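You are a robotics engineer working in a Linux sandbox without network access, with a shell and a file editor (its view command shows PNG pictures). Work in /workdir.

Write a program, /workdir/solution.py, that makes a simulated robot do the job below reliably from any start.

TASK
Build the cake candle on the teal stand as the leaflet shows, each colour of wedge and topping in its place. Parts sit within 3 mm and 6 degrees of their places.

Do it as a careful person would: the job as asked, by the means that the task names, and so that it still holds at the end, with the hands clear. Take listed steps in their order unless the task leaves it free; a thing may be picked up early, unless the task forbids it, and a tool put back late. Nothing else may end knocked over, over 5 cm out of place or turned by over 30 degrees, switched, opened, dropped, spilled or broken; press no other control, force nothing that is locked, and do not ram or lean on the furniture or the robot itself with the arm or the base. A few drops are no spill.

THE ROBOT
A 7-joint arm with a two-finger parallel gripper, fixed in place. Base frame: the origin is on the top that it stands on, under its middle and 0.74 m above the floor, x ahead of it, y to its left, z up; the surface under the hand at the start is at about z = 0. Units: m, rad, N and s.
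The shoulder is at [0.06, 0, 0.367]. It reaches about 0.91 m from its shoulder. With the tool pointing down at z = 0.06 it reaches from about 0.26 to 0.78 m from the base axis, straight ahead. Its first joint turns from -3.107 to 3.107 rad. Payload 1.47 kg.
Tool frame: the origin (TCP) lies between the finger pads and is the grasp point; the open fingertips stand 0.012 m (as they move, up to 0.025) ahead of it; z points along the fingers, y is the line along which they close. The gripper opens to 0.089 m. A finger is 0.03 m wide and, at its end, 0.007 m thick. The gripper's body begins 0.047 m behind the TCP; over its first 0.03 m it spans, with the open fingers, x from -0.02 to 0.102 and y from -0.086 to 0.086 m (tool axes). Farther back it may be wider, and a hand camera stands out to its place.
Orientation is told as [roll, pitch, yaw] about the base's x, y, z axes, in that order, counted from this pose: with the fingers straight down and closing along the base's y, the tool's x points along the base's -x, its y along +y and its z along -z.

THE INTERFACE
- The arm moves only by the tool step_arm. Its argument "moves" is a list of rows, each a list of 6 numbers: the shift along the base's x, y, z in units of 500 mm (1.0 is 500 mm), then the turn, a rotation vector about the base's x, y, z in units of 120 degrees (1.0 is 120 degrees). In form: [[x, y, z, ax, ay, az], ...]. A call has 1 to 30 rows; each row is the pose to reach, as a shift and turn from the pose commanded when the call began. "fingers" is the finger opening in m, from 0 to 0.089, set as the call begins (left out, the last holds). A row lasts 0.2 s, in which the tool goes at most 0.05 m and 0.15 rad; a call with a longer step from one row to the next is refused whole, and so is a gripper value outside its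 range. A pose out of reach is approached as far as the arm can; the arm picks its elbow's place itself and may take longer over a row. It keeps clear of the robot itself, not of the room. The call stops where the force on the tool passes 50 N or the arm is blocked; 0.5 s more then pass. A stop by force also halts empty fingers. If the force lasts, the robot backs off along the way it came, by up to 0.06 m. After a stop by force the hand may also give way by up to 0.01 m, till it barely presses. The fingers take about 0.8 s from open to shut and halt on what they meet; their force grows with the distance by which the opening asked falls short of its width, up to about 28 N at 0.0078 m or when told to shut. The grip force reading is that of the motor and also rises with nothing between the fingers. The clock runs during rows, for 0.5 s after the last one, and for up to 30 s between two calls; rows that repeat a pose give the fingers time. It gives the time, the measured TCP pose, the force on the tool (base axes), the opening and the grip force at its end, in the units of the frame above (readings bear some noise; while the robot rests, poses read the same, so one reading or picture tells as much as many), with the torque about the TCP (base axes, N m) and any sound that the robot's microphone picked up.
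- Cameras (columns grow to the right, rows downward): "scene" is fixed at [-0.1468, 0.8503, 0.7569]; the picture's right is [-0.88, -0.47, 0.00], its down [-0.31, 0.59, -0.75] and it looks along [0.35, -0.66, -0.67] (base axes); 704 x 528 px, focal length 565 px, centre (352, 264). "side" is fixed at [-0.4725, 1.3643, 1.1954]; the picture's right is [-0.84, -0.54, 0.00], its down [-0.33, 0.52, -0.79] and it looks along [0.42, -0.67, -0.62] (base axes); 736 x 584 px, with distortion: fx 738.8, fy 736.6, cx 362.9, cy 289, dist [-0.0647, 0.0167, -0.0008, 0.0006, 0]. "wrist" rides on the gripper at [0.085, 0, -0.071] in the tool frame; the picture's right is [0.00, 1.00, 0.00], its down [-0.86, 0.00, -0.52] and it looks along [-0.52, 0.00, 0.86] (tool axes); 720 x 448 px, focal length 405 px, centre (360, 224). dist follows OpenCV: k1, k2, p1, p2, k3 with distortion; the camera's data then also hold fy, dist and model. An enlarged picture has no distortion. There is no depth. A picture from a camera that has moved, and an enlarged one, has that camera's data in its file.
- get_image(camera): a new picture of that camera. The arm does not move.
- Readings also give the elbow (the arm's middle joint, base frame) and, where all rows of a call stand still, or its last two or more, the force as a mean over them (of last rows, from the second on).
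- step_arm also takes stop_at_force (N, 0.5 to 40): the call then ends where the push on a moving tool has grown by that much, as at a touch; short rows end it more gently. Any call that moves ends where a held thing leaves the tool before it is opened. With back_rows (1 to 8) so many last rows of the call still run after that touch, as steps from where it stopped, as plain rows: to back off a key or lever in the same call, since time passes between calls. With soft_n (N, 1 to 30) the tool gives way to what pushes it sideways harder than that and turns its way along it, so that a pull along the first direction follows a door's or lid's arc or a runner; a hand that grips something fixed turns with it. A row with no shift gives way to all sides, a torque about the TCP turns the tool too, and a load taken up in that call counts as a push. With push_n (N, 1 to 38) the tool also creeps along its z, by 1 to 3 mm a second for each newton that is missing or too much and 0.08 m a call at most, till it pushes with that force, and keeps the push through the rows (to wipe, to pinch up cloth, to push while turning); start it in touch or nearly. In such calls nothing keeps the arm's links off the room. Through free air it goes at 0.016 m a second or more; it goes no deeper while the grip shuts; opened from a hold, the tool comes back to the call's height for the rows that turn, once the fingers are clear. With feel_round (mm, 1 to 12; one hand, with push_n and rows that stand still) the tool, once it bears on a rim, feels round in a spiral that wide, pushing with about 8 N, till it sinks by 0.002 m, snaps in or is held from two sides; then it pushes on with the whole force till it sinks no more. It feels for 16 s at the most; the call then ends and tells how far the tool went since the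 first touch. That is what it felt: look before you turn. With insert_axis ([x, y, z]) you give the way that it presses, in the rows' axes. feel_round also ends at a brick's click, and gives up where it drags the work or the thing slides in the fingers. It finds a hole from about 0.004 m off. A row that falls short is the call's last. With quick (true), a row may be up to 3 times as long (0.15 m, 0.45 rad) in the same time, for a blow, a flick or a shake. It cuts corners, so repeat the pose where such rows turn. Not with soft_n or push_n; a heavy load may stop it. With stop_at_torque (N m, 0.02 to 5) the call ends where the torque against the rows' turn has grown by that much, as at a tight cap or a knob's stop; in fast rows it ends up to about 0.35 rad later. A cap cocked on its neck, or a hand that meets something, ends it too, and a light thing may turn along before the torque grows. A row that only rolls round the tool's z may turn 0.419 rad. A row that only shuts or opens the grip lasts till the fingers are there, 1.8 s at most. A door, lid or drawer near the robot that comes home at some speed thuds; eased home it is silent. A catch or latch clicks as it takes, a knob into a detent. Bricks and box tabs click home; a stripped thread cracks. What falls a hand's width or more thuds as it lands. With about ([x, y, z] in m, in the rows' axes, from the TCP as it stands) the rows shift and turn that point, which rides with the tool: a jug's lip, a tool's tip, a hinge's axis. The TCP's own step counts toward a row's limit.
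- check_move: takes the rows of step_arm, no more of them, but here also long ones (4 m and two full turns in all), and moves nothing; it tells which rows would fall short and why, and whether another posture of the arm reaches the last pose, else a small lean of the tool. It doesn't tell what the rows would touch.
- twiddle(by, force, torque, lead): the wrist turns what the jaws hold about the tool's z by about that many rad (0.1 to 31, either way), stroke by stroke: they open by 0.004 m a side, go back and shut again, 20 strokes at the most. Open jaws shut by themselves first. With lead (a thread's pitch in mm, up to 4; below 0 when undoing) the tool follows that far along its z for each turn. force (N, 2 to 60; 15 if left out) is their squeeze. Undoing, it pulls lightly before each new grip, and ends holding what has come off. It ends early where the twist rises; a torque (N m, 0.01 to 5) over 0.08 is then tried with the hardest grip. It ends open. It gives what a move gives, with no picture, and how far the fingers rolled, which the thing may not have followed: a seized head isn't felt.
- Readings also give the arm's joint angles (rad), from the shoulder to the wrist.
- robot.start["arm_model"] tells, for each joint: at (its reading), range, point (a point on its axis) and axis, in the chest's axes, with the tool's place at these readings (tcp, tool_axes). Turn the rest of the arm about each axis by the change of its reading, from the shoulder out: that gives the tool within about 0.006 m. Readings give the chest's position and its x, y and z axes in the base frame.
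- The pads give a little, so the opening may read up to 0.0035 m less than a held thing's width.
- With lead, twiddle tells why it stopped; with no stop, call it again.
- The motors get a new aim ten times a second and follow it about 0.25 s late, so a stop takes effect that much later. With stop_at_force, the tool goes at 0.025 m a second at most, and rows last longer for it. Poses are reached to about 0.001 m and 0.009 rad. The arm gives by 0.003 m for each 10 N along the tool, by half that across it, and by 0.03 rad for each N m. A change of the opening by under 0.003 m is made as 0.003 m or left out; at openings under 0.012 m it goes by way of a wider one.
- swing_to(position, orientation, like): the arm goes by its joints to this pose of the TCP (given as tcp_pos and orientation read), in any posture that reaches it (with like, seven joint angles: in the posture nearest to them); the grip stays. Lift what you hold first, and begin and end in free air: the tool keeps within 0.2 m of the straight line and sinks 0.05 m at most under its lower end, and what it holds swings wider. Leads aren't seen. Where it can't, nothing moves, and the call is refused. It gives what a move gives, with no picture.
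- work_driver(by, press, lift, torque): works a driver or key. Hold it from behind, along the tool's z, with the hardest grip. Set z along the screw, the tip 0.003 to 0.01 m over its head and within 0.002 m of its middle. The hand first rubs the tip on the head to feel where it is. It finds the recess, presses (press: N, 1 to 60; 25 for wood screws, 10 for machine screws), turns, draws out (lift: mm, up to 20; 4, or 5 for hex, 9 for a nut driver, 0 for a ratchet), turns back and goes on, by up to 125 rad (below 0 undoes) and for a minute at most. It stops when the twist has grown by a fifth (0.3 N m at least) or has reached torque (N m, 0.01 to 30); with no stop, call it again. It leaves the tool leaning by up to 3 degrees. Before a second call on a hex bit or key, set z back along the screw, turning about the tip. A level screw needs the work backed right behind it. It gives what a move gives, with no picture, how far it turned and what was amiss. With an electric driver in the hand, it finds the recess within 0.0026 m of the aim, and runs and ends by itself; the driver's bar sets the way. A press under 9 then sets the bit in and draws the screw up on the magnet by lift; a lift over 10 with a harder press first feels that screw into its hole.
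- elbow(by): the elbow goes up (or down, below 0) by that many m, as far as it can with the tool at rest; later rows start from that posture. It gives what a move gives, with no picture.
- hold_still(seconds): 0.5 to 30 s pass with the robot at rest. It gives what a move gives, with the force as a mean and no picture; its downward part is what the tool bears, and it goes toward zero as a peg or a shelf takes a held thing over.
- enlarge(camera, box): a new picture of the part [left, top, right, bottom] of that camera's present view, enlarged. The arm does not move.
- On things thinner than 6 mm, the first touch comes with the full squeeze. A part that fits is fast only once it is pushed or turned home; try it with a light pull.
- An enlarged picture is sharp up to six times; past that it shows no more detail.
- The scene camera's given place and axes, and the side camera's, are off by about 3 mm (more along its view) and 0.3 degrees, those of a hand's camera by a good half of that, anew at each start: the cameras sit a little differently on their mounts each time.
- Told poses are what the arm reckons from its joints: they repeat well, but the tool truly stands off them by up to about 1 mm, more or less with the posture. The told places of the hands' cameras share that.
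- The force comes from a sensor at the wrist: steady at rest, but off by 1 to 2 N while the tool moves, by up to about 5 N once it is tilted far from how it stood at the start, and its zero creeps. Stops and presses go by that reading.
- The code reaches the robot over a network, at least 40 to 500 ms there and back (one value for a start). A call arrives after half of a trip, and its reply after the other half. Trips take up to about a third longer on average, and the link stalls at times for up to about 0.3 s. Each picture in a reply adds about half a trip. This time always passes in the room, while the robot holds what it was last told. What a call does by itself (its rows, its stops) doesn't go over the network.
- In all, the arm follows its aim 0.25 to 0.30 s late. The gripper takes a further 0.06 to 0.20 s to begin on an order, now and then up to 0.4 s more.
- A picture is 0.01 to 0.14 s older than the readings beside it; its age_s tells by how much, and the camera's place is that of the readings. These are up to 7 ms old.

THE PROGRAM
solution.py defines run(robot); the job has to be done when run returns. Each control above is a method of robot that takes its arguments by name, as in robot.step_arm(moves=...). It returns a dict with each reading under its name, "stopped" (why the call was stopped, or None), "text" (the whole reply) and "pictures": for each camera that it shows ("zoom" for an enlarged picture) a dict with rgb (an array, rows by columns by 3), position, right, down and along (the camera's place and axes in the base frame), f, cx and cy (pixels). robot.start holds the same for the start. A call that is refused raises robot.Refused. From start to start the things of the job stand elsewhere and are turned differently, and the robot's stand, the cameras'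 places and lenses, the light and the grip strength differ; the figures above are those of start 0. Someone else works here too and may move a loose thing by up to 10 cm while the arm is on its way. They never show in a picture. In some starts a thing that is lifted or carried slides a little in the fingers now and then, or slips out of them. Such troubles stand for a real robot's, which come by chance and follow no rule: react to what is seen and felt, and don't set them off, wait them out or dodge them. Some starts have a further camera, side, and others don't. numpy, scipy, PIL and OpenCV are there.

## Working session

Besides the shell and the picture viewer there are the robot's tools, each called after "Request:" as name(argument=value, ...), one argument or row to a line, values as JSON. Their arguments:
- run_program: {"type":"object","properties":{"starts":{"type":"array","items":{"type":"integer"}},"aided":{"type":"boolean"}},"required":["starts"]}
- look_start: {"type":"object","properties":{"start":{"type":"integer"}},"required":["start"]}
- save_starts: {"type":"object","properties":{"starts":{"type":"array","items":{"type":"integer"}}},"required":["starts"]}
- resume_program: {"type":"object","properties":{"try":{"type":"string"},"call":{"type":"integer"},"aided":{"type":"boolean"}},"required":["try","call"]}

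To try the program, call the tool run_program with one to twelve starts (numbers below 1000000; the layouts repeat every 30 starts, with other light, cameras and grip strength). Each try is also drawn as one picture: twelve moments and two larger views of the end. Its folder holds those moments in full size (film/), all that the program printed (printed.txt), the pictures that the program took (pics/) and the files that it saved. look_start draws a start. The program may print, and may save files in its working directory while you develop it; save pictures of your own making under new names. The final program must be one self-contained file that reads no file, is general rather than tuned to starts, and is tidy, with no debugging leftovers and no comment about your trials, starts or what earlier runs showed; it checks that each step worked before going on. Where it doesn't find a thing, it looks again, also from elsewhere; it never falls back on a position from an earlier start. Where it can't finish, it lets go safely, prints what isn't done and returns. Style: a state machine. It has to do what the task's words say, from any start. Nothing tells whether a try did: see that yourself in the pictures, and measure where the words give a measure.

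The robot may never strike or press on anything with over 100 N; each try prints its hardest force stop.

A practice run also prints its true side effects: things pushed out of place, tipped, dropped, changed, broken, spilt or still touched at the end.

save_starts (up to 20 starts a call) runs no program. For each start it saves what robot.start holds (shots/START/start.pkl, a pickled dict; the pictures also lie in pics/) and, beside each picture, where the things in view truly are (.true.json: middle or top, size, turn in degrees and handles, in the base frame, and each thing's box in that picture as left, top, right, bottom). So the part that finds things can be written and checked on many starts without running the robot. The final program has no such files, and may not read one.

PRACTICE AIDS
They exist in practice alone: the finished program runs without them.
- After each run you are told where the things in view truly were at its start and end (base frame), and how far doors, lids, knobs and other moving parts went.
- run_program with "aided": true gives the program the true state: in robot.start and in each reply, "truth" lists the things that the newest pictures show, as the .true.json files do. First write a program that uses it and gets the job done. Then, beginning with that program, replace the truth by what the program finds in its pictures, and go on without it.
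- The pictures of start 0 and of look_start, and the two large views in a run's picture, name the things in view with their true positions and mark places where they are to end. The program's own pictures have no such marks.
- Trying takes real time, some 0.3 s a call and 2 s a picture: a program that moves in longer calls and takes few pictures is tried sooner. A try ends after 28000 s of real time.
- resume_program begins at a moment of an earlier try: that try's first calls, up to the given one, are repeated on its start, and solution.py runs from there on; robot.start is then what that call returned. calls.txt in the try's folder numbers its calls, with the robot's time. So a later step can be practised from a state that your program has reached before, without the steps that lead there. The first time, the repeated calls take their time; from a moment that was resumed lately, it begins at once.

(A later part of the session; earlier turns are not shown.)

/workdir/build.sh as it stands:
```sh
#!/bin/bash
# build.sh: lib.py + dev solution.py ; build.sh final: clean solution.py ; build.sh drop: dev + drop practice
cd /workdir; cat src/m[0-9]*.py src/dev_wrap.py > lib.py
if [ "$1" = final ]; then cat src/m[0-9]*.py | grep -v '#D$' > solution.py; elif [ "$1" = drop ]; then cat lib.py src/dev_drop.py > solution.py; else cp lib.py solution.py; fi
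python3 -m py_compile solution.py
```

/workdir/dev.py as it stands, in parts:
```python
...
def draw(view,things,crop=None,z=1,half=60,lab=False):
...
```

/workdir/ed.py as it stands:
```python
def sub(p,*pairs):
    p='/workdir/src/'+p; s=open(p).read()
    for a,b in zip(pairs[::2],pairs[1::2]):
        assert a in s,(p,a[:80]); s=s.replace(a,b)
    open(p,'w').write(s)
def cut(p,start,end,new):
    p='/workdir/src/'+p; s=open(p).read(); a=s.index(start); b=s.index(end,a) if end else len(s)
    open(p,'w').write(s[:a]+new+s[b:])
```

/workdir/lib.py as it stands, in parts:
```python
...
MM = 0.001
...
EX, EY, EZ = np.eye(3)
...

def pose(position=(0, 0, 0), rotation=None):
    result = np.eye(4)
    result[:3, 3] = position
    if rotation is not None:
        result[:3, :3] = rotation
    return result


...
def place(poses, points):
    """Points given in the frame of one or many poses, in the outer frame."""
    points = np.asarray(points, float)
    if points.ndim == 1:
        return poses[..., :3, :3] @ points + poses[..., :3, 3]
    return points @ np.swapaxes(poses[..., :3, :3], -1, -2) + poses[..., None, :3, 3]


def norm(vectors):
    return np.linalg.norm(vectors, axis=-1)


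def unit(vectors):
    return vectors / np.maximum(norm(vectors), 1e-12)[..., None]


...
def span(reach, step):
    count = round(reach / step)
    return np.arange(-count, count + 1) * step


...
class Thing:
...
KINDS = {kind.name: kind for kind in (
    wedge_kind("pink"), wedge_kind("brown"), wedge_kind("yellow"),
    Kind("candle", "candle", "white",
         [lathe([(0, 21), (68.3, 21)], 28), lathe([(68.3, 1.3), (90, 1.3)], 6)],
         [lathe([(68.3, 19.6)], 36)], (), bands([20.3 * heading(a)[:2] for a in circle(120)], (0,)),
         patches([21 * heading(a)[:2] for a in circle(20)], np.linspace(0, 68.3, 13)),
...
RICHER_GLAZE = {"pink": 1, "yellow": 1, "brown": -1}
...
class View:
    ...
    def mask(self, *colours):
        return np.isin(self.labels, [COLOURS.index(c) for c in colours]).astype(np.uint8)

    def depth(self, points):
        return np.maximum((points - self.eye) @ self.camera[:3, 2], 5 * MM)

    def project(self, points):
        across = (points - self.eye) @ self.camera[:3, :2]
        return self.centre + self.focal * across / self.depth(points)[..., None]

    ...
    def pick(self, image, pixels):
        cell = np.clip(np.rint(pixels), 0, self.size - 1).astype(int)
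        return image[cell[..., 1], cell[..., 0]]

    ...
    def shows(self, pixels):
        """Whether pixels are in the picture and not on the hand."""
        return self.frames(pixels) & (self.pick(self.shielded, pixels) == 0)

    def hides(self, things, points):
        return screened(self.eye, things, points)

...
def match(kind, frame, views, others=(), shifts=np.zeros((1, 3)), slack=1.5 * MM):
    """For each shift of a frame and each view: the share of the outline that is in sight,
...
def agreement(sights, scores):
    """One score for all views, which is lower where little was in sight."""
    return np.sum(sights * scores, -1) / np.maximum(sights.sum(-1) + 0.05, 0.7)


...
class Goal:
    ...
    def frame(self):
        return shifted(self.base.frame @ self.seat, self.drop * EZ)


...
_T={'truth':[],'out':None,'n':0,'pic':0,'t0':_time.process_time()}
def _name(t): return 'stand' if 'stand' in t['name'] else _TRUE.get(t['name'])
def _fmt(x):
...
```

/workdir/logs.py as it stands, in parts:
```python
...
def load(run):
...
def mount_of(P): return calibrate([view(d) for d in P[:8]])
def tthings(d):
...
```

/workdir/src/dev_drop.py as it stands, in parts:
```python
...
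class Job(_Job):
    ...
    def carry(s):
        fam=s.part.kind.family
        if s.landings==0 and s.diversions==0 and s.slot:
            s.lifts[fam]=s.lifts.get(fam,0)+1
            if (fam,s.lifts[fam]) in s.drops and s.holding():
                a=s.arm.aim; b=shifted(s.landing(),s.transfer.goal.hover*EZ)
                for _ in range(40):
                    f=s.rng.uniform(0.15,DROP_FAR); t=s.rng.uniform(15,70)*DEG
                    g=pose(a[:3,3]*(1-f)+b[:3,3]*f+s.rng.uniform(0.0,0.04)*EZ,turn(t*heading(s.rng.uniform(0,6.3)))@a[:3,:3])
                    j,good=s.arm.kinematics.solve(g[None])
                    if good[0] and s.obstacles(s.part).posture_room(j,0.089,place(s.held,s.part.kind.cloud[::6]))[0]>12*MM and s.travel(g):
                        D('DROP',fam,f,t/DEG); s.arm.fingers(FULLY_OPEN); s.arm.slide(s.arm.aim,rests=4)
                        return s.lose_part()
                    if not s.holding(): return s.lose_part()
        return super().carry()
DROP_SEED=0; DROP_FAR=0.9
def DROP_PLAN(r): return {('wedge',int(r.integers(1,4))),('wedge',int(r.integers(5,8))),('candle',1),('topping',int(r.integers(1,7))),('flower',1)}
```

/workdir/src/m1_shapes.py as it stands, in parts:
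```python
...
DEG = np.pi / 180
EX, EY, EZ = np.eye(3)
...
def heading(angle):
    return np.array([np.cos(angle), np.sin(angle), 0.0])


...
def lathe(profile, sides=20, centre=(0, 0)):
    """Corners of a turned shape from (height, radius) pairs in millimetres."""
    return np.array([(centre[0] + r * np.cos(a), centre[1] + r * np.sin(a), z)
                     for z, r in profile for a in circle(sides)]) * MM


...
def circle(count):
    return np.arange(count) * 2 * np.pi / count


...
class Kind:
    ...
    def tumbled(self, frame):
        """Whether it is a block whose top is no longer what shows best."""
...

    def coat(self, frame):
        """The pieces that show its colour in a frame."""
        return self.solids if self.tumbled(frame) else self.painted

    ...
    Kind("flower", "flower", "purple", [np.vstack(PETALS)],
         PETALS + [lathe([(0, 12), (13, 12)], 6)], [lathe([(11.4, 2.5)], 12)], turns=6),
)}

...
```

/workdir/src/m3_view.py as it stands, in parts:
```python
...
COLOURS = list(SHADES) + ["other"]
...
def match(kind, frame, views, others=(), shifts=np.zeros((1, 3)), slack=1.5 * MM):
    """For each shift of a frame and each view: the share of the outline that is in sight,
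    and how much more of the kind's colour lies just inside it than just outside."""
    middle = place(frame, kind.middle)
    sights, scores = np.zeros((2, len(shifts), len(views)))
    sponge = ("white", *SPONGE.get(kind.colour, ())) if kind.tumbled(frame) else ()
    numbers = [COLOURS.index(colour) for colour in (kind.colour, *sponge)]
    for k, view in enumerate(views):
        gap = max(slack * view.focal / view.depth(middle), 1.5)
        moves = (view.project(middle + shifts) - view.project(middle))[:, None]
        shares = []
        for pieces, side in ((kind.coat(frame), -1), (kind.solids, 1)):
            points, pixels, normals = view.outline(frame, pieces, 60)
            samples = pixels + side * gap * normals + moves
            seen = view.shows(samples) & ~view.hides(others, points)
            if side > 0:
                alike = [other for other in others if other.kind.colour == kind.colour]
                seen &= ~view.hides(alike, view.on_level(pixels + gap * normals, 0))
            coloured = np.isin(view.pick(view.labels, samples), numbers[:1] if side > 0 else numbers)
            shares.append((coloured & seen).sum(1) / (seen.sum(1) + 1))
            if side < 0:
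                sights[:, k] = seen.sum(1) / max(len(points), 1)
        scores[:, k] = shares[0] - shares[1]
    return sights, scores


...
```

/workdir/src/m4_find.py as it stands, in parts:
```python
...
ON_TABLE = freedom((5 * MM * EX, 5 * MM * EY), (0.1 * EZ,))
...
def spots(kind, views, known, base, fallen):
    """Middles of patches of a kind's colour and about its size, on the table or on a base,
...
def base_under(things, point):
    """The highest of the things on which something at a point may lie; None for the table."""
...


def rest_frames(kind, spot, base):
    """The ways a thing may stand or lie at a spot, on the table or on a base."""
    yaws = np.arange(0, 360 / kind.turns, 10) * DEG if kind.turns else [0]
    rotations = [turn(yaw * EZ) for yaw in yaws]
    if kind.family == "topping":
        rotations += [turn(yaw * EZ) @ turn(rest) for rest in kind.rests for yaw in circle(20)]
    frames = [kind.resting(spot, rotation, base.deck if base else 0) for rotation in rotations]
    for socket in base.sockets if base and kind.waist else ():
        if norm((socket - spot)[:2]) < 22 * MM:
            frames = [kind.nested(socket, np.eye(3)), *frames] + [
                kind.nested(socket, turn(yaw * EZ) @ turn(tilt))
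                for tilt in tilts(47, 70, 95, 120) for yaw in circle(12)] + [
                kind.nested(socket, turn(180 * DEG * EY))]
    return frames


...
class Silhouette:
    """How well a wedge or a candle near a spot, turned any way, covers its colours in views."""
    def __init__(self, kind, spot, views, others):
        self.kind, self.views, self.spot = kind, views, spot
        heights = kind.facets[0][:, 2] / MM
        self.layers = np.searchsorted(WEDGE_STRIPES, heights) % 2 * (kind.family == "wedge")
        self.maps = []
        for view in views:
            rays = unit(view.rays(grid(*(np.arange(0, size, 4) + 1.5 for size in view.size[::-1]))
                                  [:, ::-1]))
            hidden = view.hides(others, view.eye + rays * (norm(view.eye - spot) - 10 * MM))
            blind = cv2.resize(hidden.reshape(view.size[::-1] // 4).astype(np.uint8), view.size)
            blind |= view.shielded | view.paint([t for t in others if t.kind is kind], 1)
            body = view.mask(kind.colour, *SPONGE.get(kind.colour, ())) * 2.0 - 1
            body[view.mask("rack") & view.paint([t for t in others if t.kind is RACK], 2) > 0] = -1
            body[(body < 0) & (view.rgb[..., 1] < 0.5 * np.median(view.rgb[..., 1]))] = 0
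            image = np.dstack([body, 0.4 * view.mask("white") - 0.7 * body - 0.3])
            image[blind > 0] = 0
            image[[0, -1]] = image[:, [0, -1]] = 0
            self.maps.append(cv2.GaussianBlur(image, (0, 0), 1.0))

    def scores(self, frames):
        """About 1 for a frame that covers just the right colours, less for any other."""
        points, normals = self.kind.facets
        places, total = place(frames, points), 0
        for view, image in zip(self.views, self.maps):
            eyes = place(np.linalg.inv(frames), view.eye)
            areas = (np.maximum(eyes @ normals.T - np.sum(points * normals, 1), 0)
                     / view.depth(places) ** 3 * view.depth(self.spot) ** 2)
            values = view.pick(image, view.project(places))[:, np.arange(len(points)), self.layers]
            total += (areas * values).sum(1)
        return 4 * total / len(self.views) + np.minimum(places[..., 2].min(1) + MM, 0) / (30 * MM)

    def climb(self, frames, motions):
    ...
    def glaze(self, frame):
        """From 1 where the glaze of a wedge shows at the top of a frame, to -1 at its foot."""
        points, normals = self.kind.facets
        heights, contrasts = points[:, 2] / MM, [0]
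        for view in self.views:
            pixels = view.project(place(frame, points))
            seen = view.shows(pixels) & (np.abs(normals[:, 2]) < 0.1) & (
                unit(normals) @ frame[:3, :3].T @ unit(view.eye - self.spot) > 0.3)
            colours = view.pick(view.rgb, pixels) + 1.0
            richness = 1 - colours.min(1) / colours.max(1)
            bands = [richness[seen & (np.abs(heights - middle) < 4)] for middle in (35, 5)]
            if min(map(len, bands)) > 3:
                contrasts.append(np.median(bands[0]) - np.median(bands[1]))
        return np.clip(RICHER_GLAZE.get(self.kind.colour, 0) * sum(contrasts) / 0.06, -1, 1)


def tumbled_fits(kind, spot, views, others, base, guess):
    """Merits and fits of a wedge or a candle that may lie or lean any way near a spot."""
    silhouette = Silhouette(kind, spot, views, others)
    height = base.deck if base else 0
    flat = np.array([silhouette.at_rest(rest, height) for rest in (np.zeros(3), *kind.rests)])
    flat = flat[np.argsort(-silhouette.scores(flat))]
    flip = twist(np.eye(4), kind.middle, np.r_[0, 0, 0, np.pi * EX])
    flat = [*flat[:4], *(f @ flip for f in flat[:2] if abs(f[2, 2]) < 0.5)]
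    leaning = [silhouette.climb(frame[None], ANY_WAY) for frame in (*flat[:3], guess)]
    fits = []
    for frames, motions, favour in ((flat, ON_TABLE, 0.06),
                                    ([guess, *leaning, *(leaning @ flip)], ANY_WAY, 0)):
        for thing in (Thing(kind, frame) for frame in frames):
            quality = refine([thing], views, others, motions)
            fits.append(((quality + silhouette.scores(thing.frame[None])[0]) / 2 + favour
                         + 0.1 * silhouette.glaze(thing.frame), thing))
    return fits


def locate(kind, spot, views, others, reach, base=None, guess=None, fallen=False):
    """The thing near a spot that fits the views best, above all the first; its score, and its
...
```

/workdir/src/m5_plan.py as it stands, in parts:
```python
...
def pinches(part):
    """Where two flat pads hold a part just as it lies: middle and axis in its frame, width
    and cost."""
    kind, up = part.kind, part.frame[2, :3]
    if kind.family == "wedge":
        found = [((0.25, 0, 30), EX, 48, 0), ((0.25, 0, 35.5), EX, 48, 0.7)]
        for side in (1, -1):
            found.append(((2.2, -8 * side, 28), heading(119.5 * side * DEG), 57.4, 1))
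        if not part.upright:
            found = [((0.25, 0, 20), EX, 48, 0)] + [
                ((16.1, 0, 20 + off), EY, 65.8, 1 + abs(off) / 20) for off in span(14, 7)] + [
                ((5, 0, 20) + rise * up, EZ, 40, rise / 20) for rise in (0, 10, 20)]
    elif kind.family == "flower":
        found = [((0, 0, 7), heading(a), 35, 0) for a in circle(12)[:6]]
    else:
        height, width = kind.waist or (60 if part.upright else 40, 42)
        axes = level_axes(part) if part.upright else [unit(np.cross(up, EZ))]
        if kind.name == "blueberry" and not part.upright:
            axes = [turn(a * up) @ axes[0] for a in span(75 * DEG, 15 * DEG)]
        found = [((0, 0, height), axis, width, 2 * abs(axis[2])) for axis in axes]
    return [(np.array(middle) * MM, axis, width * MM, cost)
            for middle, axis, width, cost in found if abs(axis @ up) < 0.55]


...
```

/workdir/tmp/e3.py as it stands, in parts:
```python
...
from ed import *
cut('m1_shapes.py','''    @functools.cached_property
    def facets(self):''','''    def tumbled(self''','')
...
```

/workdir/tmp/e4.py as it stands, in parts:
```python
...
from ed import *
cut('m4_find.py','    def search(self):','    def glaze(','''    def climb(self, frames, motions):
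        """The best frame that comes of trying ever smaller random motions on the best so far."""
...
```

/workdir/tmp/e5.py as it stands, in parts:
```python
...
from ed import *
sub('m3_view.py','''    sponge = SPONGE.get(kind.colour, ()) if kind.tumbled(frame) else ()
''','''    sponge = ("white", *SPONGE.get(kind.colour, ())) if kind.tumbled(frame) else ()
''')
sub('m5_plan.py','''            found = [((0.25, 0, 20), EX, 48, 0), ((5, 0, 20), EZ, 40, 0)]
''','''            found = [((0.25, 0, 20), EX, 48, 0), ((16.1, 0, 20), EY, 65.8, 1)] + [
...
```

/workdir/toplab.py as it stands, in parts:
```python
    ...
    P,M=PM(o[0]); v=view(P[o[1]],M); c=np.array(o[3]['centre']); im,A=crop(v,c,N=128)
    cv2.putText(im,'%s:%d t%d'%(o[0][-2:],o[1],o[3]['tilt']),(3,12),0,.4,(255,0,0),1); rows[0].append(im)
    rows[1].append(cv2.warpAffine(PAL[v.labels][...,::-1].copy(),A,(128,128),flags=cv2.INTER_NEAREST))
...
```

View /workdir/tmp/a.png

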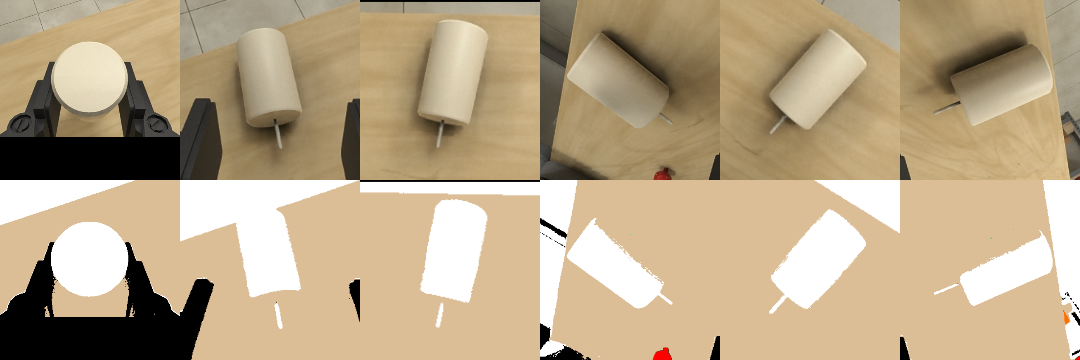

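```bash
cd /workdir; python3 - <<'E'
from ed import *
sub('m4_find.py','''        self.kind, self.views, self.spot = kind, views, spot
''','''        self.kind, self.views, self.spot, self.others = kind, views, spot, others
''','''        return 4 * total / len(self.views) + np.minimum(places[..., 2].min(1) + MM, 0) / (30 * MM)
''','''        astray = norm(np.cross(place(frames, self.kind.middle) - self.spot,
                               unit(self.views[0].eye - self.spot))) - 25 * MM
        sunk = -places[..., 2].min(1) - MM
        return 4 * total / len(self.views) - np.maximum([astray, sunk], 0).sum(0) / (30 * MM)
''','''        return np.clip(RICHER_GLAZE.get(self.kind.colour, 0) * sum(contrasts) / 0.06, -1, 1)
''','''        return np.clip(RICHER_GLAZE[self.kind.colour] * sum(contrasts) / 0.06, -1, 1)

    def wick(self, frame):
        """From 1 where the wick of a candle shows at the top of a frame, to -1 at its foot."""
        votes = 0
        for view, way in itertools.product(self.views, (1, -1)):
            line = place(frame, self.kind.middle + way * np.arange(40, 54, 2)[:, None] * MM * EZ)
            across = unit(np.cross(frame[:3, 2], view.eye - line[0]))
            pixels = view.project(line[:, None] + span(5 * MM, 0.5 * MM)[:, None] * across)
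            white = view.pick(view.mask("white"), pixels) > 0
            telling = (view.shows(pixels).all(1) & ~white[:, [0, -1]].any(1)
                       & ~view.hides([Thing(self.kind, frame), *self.others], line))
            votes += way * np.sum(telling * np.where(white.any(1), 1, -1))
        return np.clip(votes / len(line), -1, 1)
''','''    fits = []
    for frames, motions, favour in ((flat, ON_TABLE, 0.06),''','''    fits, topside = [], silhouette.glaze if kind.family == "wedge" else silhouette.wick
    for frames, motions, favour in ((flat, ON_TABLE, 0.06),''','''            fits.append(((quality + silhouette.scores(thing.frame[None])[0]) / 2 + favour
                         + 0.1 * silhouette.glaze(thing.frame), thing))
''','''            cover = min(silhouette.scores(thing.frame[None])[0],
                        0.4 + agreement(*match(kind, thing.frame, views, others))[0])
            fits.append(((quality + cover) / 2 + favour + 0.1 * topside(thing.frame), thing))
''')
E
./build.sh; cat > tmp/c3.py <<'E'
import sys; sys.path.insert(0,'/workdir')
from logs import *
K=KINDS['candle']
for run,sets in (('017_start86',([224],[227],[231],[227,224],[231,227,224])),('017_start88',([244],[248],[248,244],[253,248,244],[305],[311],[314,311,305],[320,317,314],[367],[370],[374],[374,370],[381,377],[385],[392],[407])),('017_start92',([1067],[1070],[1074,1070]))):
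    if run[-2:] not in sys.argv[1:]: continue
    P=load(run); M=mount_of(P); Dd={d['n']:d for d in P}
    for ns in sets:
        vs=[view(Dd[n],M) for n in ns]; d=Dd[ns[0]]; lib._T['truth']=d['truth']; tt=tthings(d)
        others=list({tuple(np.round(t.middle,2)):t for n in ns for t in tthings(Dd[n]) if t.tilt<10 and t.kind is not K}.values())
        c=np.array([t for t in d['truth'] if lib._name(t)=='candle'][0]['centre']); base=base_under(others,c)
        sp=spots(K,vs[:1],others,base,True); sp=min(sp,key=lambda s:norm(s-c)) if sp and len(ns)==1 else c
        t0=time.time(); th,score,lead=locate(K,sp,vs,others,.014,base,None,True)
        print(run[-2:],ns,lib._fmt(th),'score %.2f lead %.2f wick %.2f %.1fs'%(score,lead,Silhouette(K,sp,vs,others).wick(th.frame),time.time()-t0),flush=True)
E
(python3 tmp/c3.py 86 92 > tmp/o1.txt & python3 tmp/c3.py 88 > tmp/o2.txt; wait); cat tmp/o1.txt tmp/o2.txt
```

```text
86 [224] <candle [247, 631, 21] t90 y3 ERR [-1.2, 0.9, 0.0] t90> score 0.83 lead 0.14 wick 1.00 0.7s
86 [227] <candle [241, 563, 32] t150 y-88 ERR [-6.9, -67.3, 11.3] t90> score 0.28 lead 0.05 wick 1.00 0.9s
86 [231] <candle [247, 628, 21] t90 y2 ERR [-0.8, -2.0, 0.0] t90> score 0.43 lead 0.19 wick 1.00 1.0s
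86 [227, 224] <candle [248, 632, 20] t90 y2 ERR [-0.3, 1.9, -0.5] t90> score 0.63 lead 0.18 wick 1.00 1.9s
86 [231, 227, 224] <candle [247, 630, 21] t90 y2 ERR [-1.2, 0.3, 0.0] t90> score 0.62 lead 0.17 wick 1.00 3.3s
92 [1067] <candle [364, 589, 21] t90 y51 ERR [-2.1, 2.1, 0.0] t90> score 0.48 lead 0.06 wick 0.57 1.3s
92 [1070] <candle [495, 591, 45] t0 y29 ERR [128.8, 3.8, 24.0] t90> score -0.15 lead 0.03 wick 0.00 1.0s
92 [1074, 1070] <candle [363, 590, 21] t90 y50 ERR [-2.7, 2.8, 0.0] t90> score 0.53 lead 0.24 wick 1.00 1.9s
88 [244] <candle [273, 406, 90] t66 y-82 ERR [0.7, -0.6, -2.2] t66> score 0.92 lead 0.05 wick 0.00 0.8s
88 [248] <candle [278, 409, 91] t90 y-41 ERR [6.4, 1.6, -1.0] t66> score 0.26 lead 0.00 wick 0.43 1.0s
88 [248, 244] <candle [273, 407, 96] t67 y-83 ERR [1.3, 0.2, 3.8] t66> score 0.37 lead 0.18 wick 1.00 2.7s
88 [253, 248, 244] <candle [272, 406, 94] t68 y-82 ERR [0.1, -0.6, 1.8] t66> score 0.61 lead 0.18 wick 1.00 3.8s
88 [305] <candle [480, -108, 21] t90 y98 ERR [-1.5, 1.4, 0.0] t90> score 0.87 lead 0.04 wick 0.57 1.0s
88 [311] <candle [478, -109, 21] t90 y98 ERR [-3.3, -0.4, 0.0] t90> score 0.16 lead 0.06 wick 1.00 1.0s
88 [314, 311, 305] <candle [480, -108, 21] t90 y97 ERR [-0.8, 0.9, 0.0] t90> score 0.76 lead 0.25 wick 1.00 2.8s
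88 [320, 317, 314] <candle [480, -111, 21] t90 y97 ERR [-1.0, -1.6, 0.0] t90> score 0.75 lead 0.22 wick 1.00 2.6s
88 [367] <candle [-68, 536, 21] t90 y169 ERR [-33.2, 6.0, 0.0] t90> score 0.42 lead 0.02 wick 0.29 0.8s
88 [370] <candle [-34, 529, 21] t90 y-11 ERR [0.6, -1.0, 0.0] t90> score 0.68 lead 0.15 wick 0.14 0.8s
88 [374] <candle [-101, 586, 54] t166 y-178 ERR [-66.4, 56.2, 33.2] t90> score 0.37 lead 0.07 wick 0.57 1.0s
88 [374, 370] <candle [-35, 529, 21] t90 y-12 ERR [0.0, -1.2, 0.0] t90> score 0.61 lead 0.22 wick 0.43 1.8s
88 [381, 377] <candle [-35, 529, 21] t90 y-11 ERR [0.3, -1.1, 0.0] t90> score 0.62 lead 0.18 wick 1.00 1.6s
88 [385] <candle [-35, 529, 21] t90 y-12 ERR [-0.3, -0.7, 0.0] t90> score 0.55 lead 0.29 wick 1.00 0.9s
88 [392] <candle [-35, 529, 21] t90 y-11 ERR [0.5, -1.4, 0.0] t90> score 0.63 lead 0.06 wick 1.00 0.8s
88 [407] <candle [-79, 538, 21] t90 y168 ERR [-43.5, 7.8, 0.0] t90> score 0.25 lead 0.04 wick 0.29 0.8s
```

```bash
cd /workdir; cat > tmp/f1.py <<'E'
import sys; sys.path.insert(0,'/workdir')
from logs import *
T=[]
for run,want,mx in (('017_start102',0,3),('017_start102',1,4),('017_start92',1,4),('017_start83',1,4),('017_start86',1,3)):
    P=load(run); M=mount_of(P); k=0
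    for d in P:
        if d['cam']=='wrist':
            c=[t for t in d['truth'] if 'flower' in t['name'] and (t['tilt']>20)==want]
            if not c: continue
            v=view(d,M); p=np.array(c[0]['centre'])
            if not v.shows(v.project(p)) or v.depth(p)>.32: continue
            k+=1
            if k>mx: break
            h=int(30*MM*v.focal/v.depth(p)); im=cv2.resize(draw(v,[],p,1,h),(200,200),interpolation=cv2.INTER_CUBIC); cv2.putText(im,'%s:%d t%d'%(run[-2:],d['n'],c[0]['tilt']),(3,12),0,.45,(0,0,255),1); T.append(im)
while len(T)%5: T.append(T[0]*0)
cv2.imwrite('tmp/a.png',np.vstack([np.hstack(T[k:k+5]) for k in range(0,len(T),5)]))
E
python3 tmp/f1.py
```

```text
(no output)
```

View /workdir/tmp/a.png

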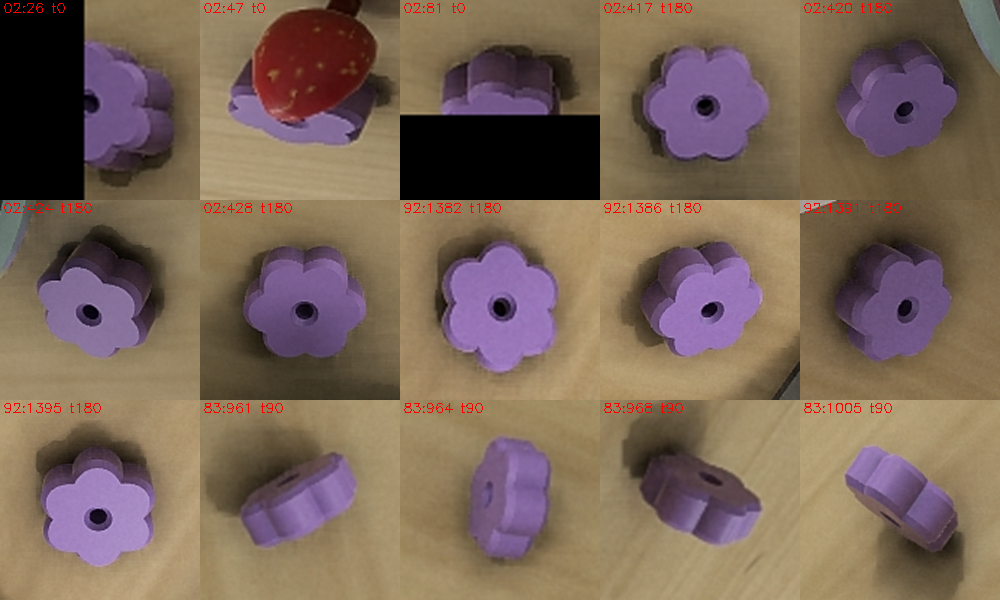

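```bash
cd /workdir; cat > tmp/f2.py <<'E'
import sys; sys.path.insert(0,'/workdir')
from logs import *
R=[]
for runs,want in ((('017_start82','017_start86','016_start45','016_start47'),0),(('017_start102','017_start92'),1)):
  T=[]
  for run in runs:
    P=load(run); M=mount_of(P); C=[]
    for d in P:
        if d['cam']=='wrist':
            c=[t for t in d['truth'] if 'flower' in t['name'] and (t['tilt']>170 if want else t['tilt']<5)]
            if not c: continue
            p=np.array(c[0]['centre']); dist=norm(np.array(d['raw']['position'])-p)
            if dist<.24: C.append((dist,d,p,c[0]))
    k=0
    for dist,d,p,c in sorted(C,key=lambda e:e[0]):
            v=view(d,M)
            if not v.shows(v.project(p)) or not v.frames(v.project(p),60): continue
            k+=1
            if k>(2 if not want else 4): break
            h=int(24*MM*v.focal/v.depth(p)); im=cv2.resize(draw(v,[],p,1,h),(270,270),interpolation=cv2.INTER_CUBIC); cv2.putText(im,'%s:%d t%d %.2f'%(run[-2:],d['n'],c['tilt'],dist),(3,12),0,.45,(0,0,255),1); T.append(im)
  while len(T)%4: T.append(T[0]*0)
  R+=[np.hstack(T[k:k+4]) for k in range(0,len(T),4)]
cv2.imwrite('tmp/a.png',np.vstack(R))
E
python3 tmp/f2.py
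```

```text
(no output)
```

View /workdir/tmp/a.png

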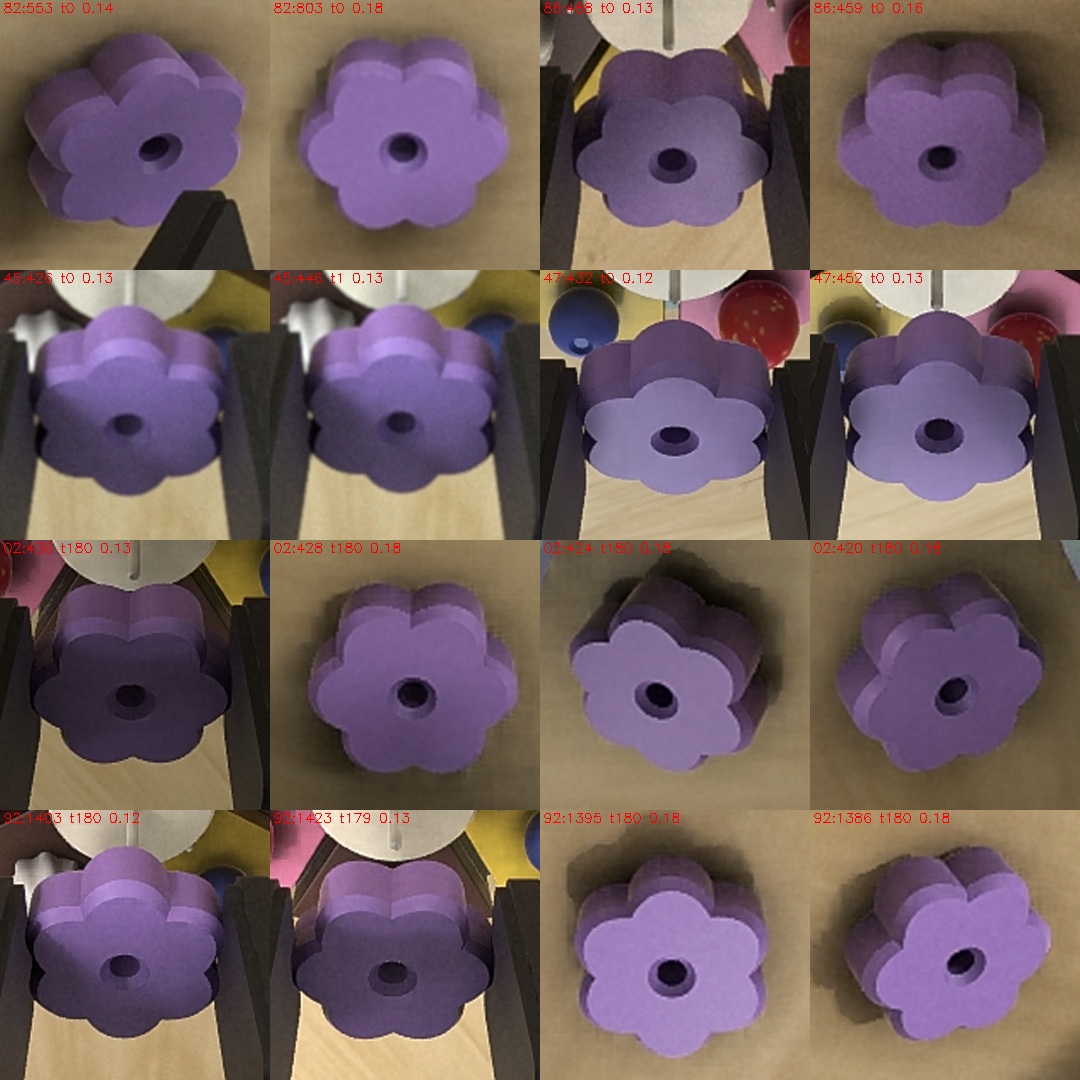

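```bash
cd /workdir; for r in runs/01[0-6]_*; do if grep -q SLIP $r/trace.txt && ! grep -q DROP $r/trace.txt; then echo -n "${r#runs/}: "; grep -E ' grip | SLIP ' $r/trace.txt | awk '/ grip /{n++} / SLIP /{printf "%d:%s ", n, $5} END{print "of", n}'; fi; done; ls -d runs/01[0-6]_* | wc -l
```

```text
011_start66: 6:<yellow of 32
013_start108: 7:<yellow of 7
014_start109: 6:<brown of 23
014_start97: 7:<yellow of 18
015_start132: 6:<yellow of 7
015_start133: 5:<brown of 17
015_start168: 4:<pink of 8
016_start47: 6:<brown 12:<blueberry of 20
016_start50: 8:<strawberry of 14
016_start55: 7:<yellow of 16
49grep: runs/012_start18/trace.txt: No such file or directory
```

```bash
cd /workdir; python3 - <<'E'
from ed import *
sub('m3_view.py','''    numbers = [COLOURS.index(colour) for colour in (kind.colour, *sponge)]
''','''    numbers = [COLOURS.index(colour) for colour in (kind.colour, *sponge)]
    inset = 5 if sponge and kind.family == "candle" else 1      # its rim takes the table's colour
''','''        for pieces, side in ((kind.coat(frame), -1), (kind.solids, 1)):''','''        for pieces, side in ((kind.coat(frame), -inset), (kind.solids, 1)):''')
sub('m1_shapes.py','''        return self.solids if self.tumbled(frame) else self.painted''','''        return self.solids[:1] if self.tumbled(frame) else self.painted''',
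'''[lathe([(11.4, 2.5)], 12)], turns=6),''','''[lathe([(11.4, 2.5)], 12)],
         rests=(90 * DEG * EX,), turns=6),''')
sub('m4_find.py','''def rest_frames(kind, spot, base):''','''def rest_frames(kind, spot, base, fallen):''','''    if kind.family == "topping":
        rotations''','''    if kind.family == "topping" or fallen and kind.family == "flower":
        rotations''','rest_frames(kind, spot, base)\n','rest_frames(kind, spot, base, fallen)\n')
sub('m5_plan.py','''        found = [((0, 0, 7), heading(a), 35, 0) for a in circle(12)[:6]]''','''        found = [((0, 0, 7), heading(a), 35, 0) for a in circle(12)[:6]
                 if abs(heading(a) @ up) < 0.3]''')
E
./build.sh; sed -i "s/sp=min(sp,key=lambda s:norm(s-c)) if sp and len(ns)==1 else c/sp=c+.004/" tmp/c3.py; (python3 tmp/c3.py 86 92 > tmp/o1.txt & python3 tmp/c3.py 88 > tmp/o2.txt; wait); cat tmp/o1.txt tmp/o2.txt | sed 's/<candle \[[^]]*\]//; s/, /,/g'
```

```text
86 [224]  t90 y2 ERR [-1.2,0.8,0.0] t90> score 0.94 lead 0.10 wick 1.00 0.9s
86 [227]  t90 y1 ERR [-2.1,30.4,0.0] t90> score 0.31 lead 0.02 wick 0.86 1.2s
86 [231]  t90 y3 ERR [-0.8,-1.5,0.0] t90> score 0.90 lead 0.06 wick 1.00 1.1s
86 [227,224]  t90 y2 ERR [-0.3,2.1,-0.6] t90> score 0.75 lead 0.15 wick 1.00 2.0s
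86 [231,227,224]  t90 y2 ERR [-1.2,0.2,-0.1] t90> score 0.80 lead 0.14 wick 1.00 2.6s
92 [1067]  t90 y51 ERR [-2.1,2.1,0.0] t90> score 0.91 lead 0.07 wick 0.57 0.6s
92 [1070]  t90 y51 ERR [-1.9,1.3,0.0] t90> score 0.92 lead 0.14 wick 1.00 0.8s
92 [1074,1070]  t90 y51 ERR [-2.8,2.8,0.0] t90> score 0.70 lead 0.22 wick 1.00 2.1s
88 [244]  t63 y-82 ERR [0.9,-0.4,2.6] t66> score 0.91 lead 0.13 wick 1.00 1.1s
88 [248]  t90 y-41 ERR [6.5,1.4,-1.0] t66> score 0.43 lead 0.04 wick 0.57 1.2s
88 [248,244]  t64 y-82 ERR [1.0,0.5,6.4] t66> score 0.75 lead 0.17 wick 1.00 2.6s
88 [253,248,244]  t71 y-82 ERR [0.1,-0.6,2.3] t66> score 0.85 lead 0.12 wick 1.00 3.4s
88 [305]  t90 y97 ERR [-1.4,1.4,0.0] t90> score 0.92 lead 0.05 wick 0.57 0.6s
88 [311]  t90 y97 ERR [-2.2,0.0,-2.1] t90> score 0.78 lead 0.20 wick 1.00 0.7s
88 [314,311,305]  t90 y97 ERR [-0.8,1.0,0.0] t90> score 0.89 lead 0.22 wick 1.00 2.3s
88 [320,317,314]  t90 y97 ERR [-1.0,-1.6,0.0] t90> score 0.87 lead 0.21 wick 1.00 2.5s
88 [367]  t90 y169 ERR [-33.2,6.0,0.0] t90> score 0.57 lead 0.03 wick 0.29 0.8s
88 [370]  t90 y-12 ERR [0.5,-1.0,0.0] t90> score 0.92 lead 0.13 wick 0.14 0.8s
88 [374]  t90 y-10 ERR [-3.1,-15.5,0.0] t90> score 0.57 lead 0.03 wick 0.00 0.8s
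88 [374,370]  t90 y-12 ERR [-0.0,-1.2,0.0] t90> score 0.75 lead 0.19 wick 0.43 1.5s
88 [381,377]  t90 y-11 ERR [0.4,-1.0,0.0] t90> score 0.71 lead 0.16 wick 1.00 1.4s
88 [385]  t90 y-12 ERR [-0.3,-0.7,0.0] t90> score 0.89 lead 0.23 wick 1.00 0.8s
88 [392]  t90 y-12 ERR [0.5,-1.5,0.0] t90> score 0.81 lead 0.19 wick 1.00 0.8s
88 [407]  t90 y169 ERR [-36.0,6.0,0.0] t90> score 0.51 lead 0.00 wick 0.29 0.8s
```

```bash
cd /workdir; python3 - <<'E'
from ed import *
sub('dev_drop.py',"t=s.rng.uniform(15,70)*DEG","t=s.rng.uniform(35 if fam=='candle' else 15,70)*DEG","DROP_SEED=0; DROP_FAR=0.9","DROP_SEED=1; DROP_FAR=0.8",
"return {('wedge',int(r.integers(1,4))),('wedge',int(r.integers(5,8))),('candle',1),('topping',int(r.integers(1,7))),('flower',1)}","return {('wedge',int(r.integers(1,4))),('wedge',int(r.integers(5,8))),('candle',1)}")
E
./build.sh drop; cat score.py
```

```text
"""score.py RUNPREFIX: end state of aided runs against the leaflet + trace summary"""
import sys,glob,pickle,re,collections,numpy as np
def wrap(a,p): return (a+p/2)%p-p/2
def score(T):
    st=[t for t in T if 'stand' in t['name']]
    if not st: return 'no stand in truth'
    st=st[0]; c=np.array(st['centre'][:2]); bad=[]; worst=0; wa=0
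    want=[]
    for k,(col,top,z) in enumerate(2*[('pink','strawberry',.079),('brown','swirl',.078),('yellow','blueberry',.074)]):
        a=np.radians(st['yaw']+60*k-90); h=np.array([np.cos(a),np.sin(a)])
        want+=[(col+' wax',np.r_[c+.0462*h,.054],np.degrees(a),360),(top,np.r_[c+.052*h,z],0,0)]
    want+=[('centre candle',np.r_[c,.075],0,0),('flower',np.r_[c,.105],st['yaw'],60)]
    for n,p,yaw,per in want:
        C=[t for t in T if n in t['name']]
        if not C: bad.append(n+' unseen'); continue
        t=min(C,key=lambda t:np.linalg.norm(t['centre']-p)); d=np.linalg.norm(t['centre']-p)*1e3
        a=max(abs(wrap(t['yaw']-yaw,per)) if per else 0,t['tilt'])
        if d>3 or a>6: bad.append('%s %.1fmm %.0fdeg'%(n,d,a))
        else: worst=max(worst,d); wa=max(wa,a)
    return ('OK' if not bad else 'BAD '+'; '.join(bad))+' (worst %.1fmm %.0fdeg)'%(worst,wa)
if __name__=='__main__':
  for pre in sys.argv[1:]:
    for r in sorted(glob.glob(f'runs/{pre}*')):
        try: L=pickle.load(open(r+'/log.pkl','rb'))
        except Exception as e: print(r,e); continue
        T=[]
        for e in L[-2:]:
            for t in (e[2].get('truth') or []) if isinstance(e[2],dict) else []:
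                if t not in T: T.append(t)
        tr=open(r+'/trace.txt').read(); c=collections.Counter(re.findall(r'-- (\w+)',tr))
        clock=[e[2]['clock'] for e in L if isinstance(e[2],dict) and 'clock' in e[2]][-1]
        print(r[5:],'L%d'%(int(r.split('start')[1])%30),score(T) if T else '-','|',' '.join(f'{k[:5].lower()}{c[k]}' for k in ('ALIGN','INSPECT','SEARCH','APPROACH','GRIP','CARRY','RELEASE') ),'stop%d ref%d'%(tr.count('STOPPED'),tr.count('REFUSED')),'TB'*('Traceback' in tr),'%ds'%clock,tr.split('\n')[-2].split()[2] if 'Traceback' not in tr else '')
```

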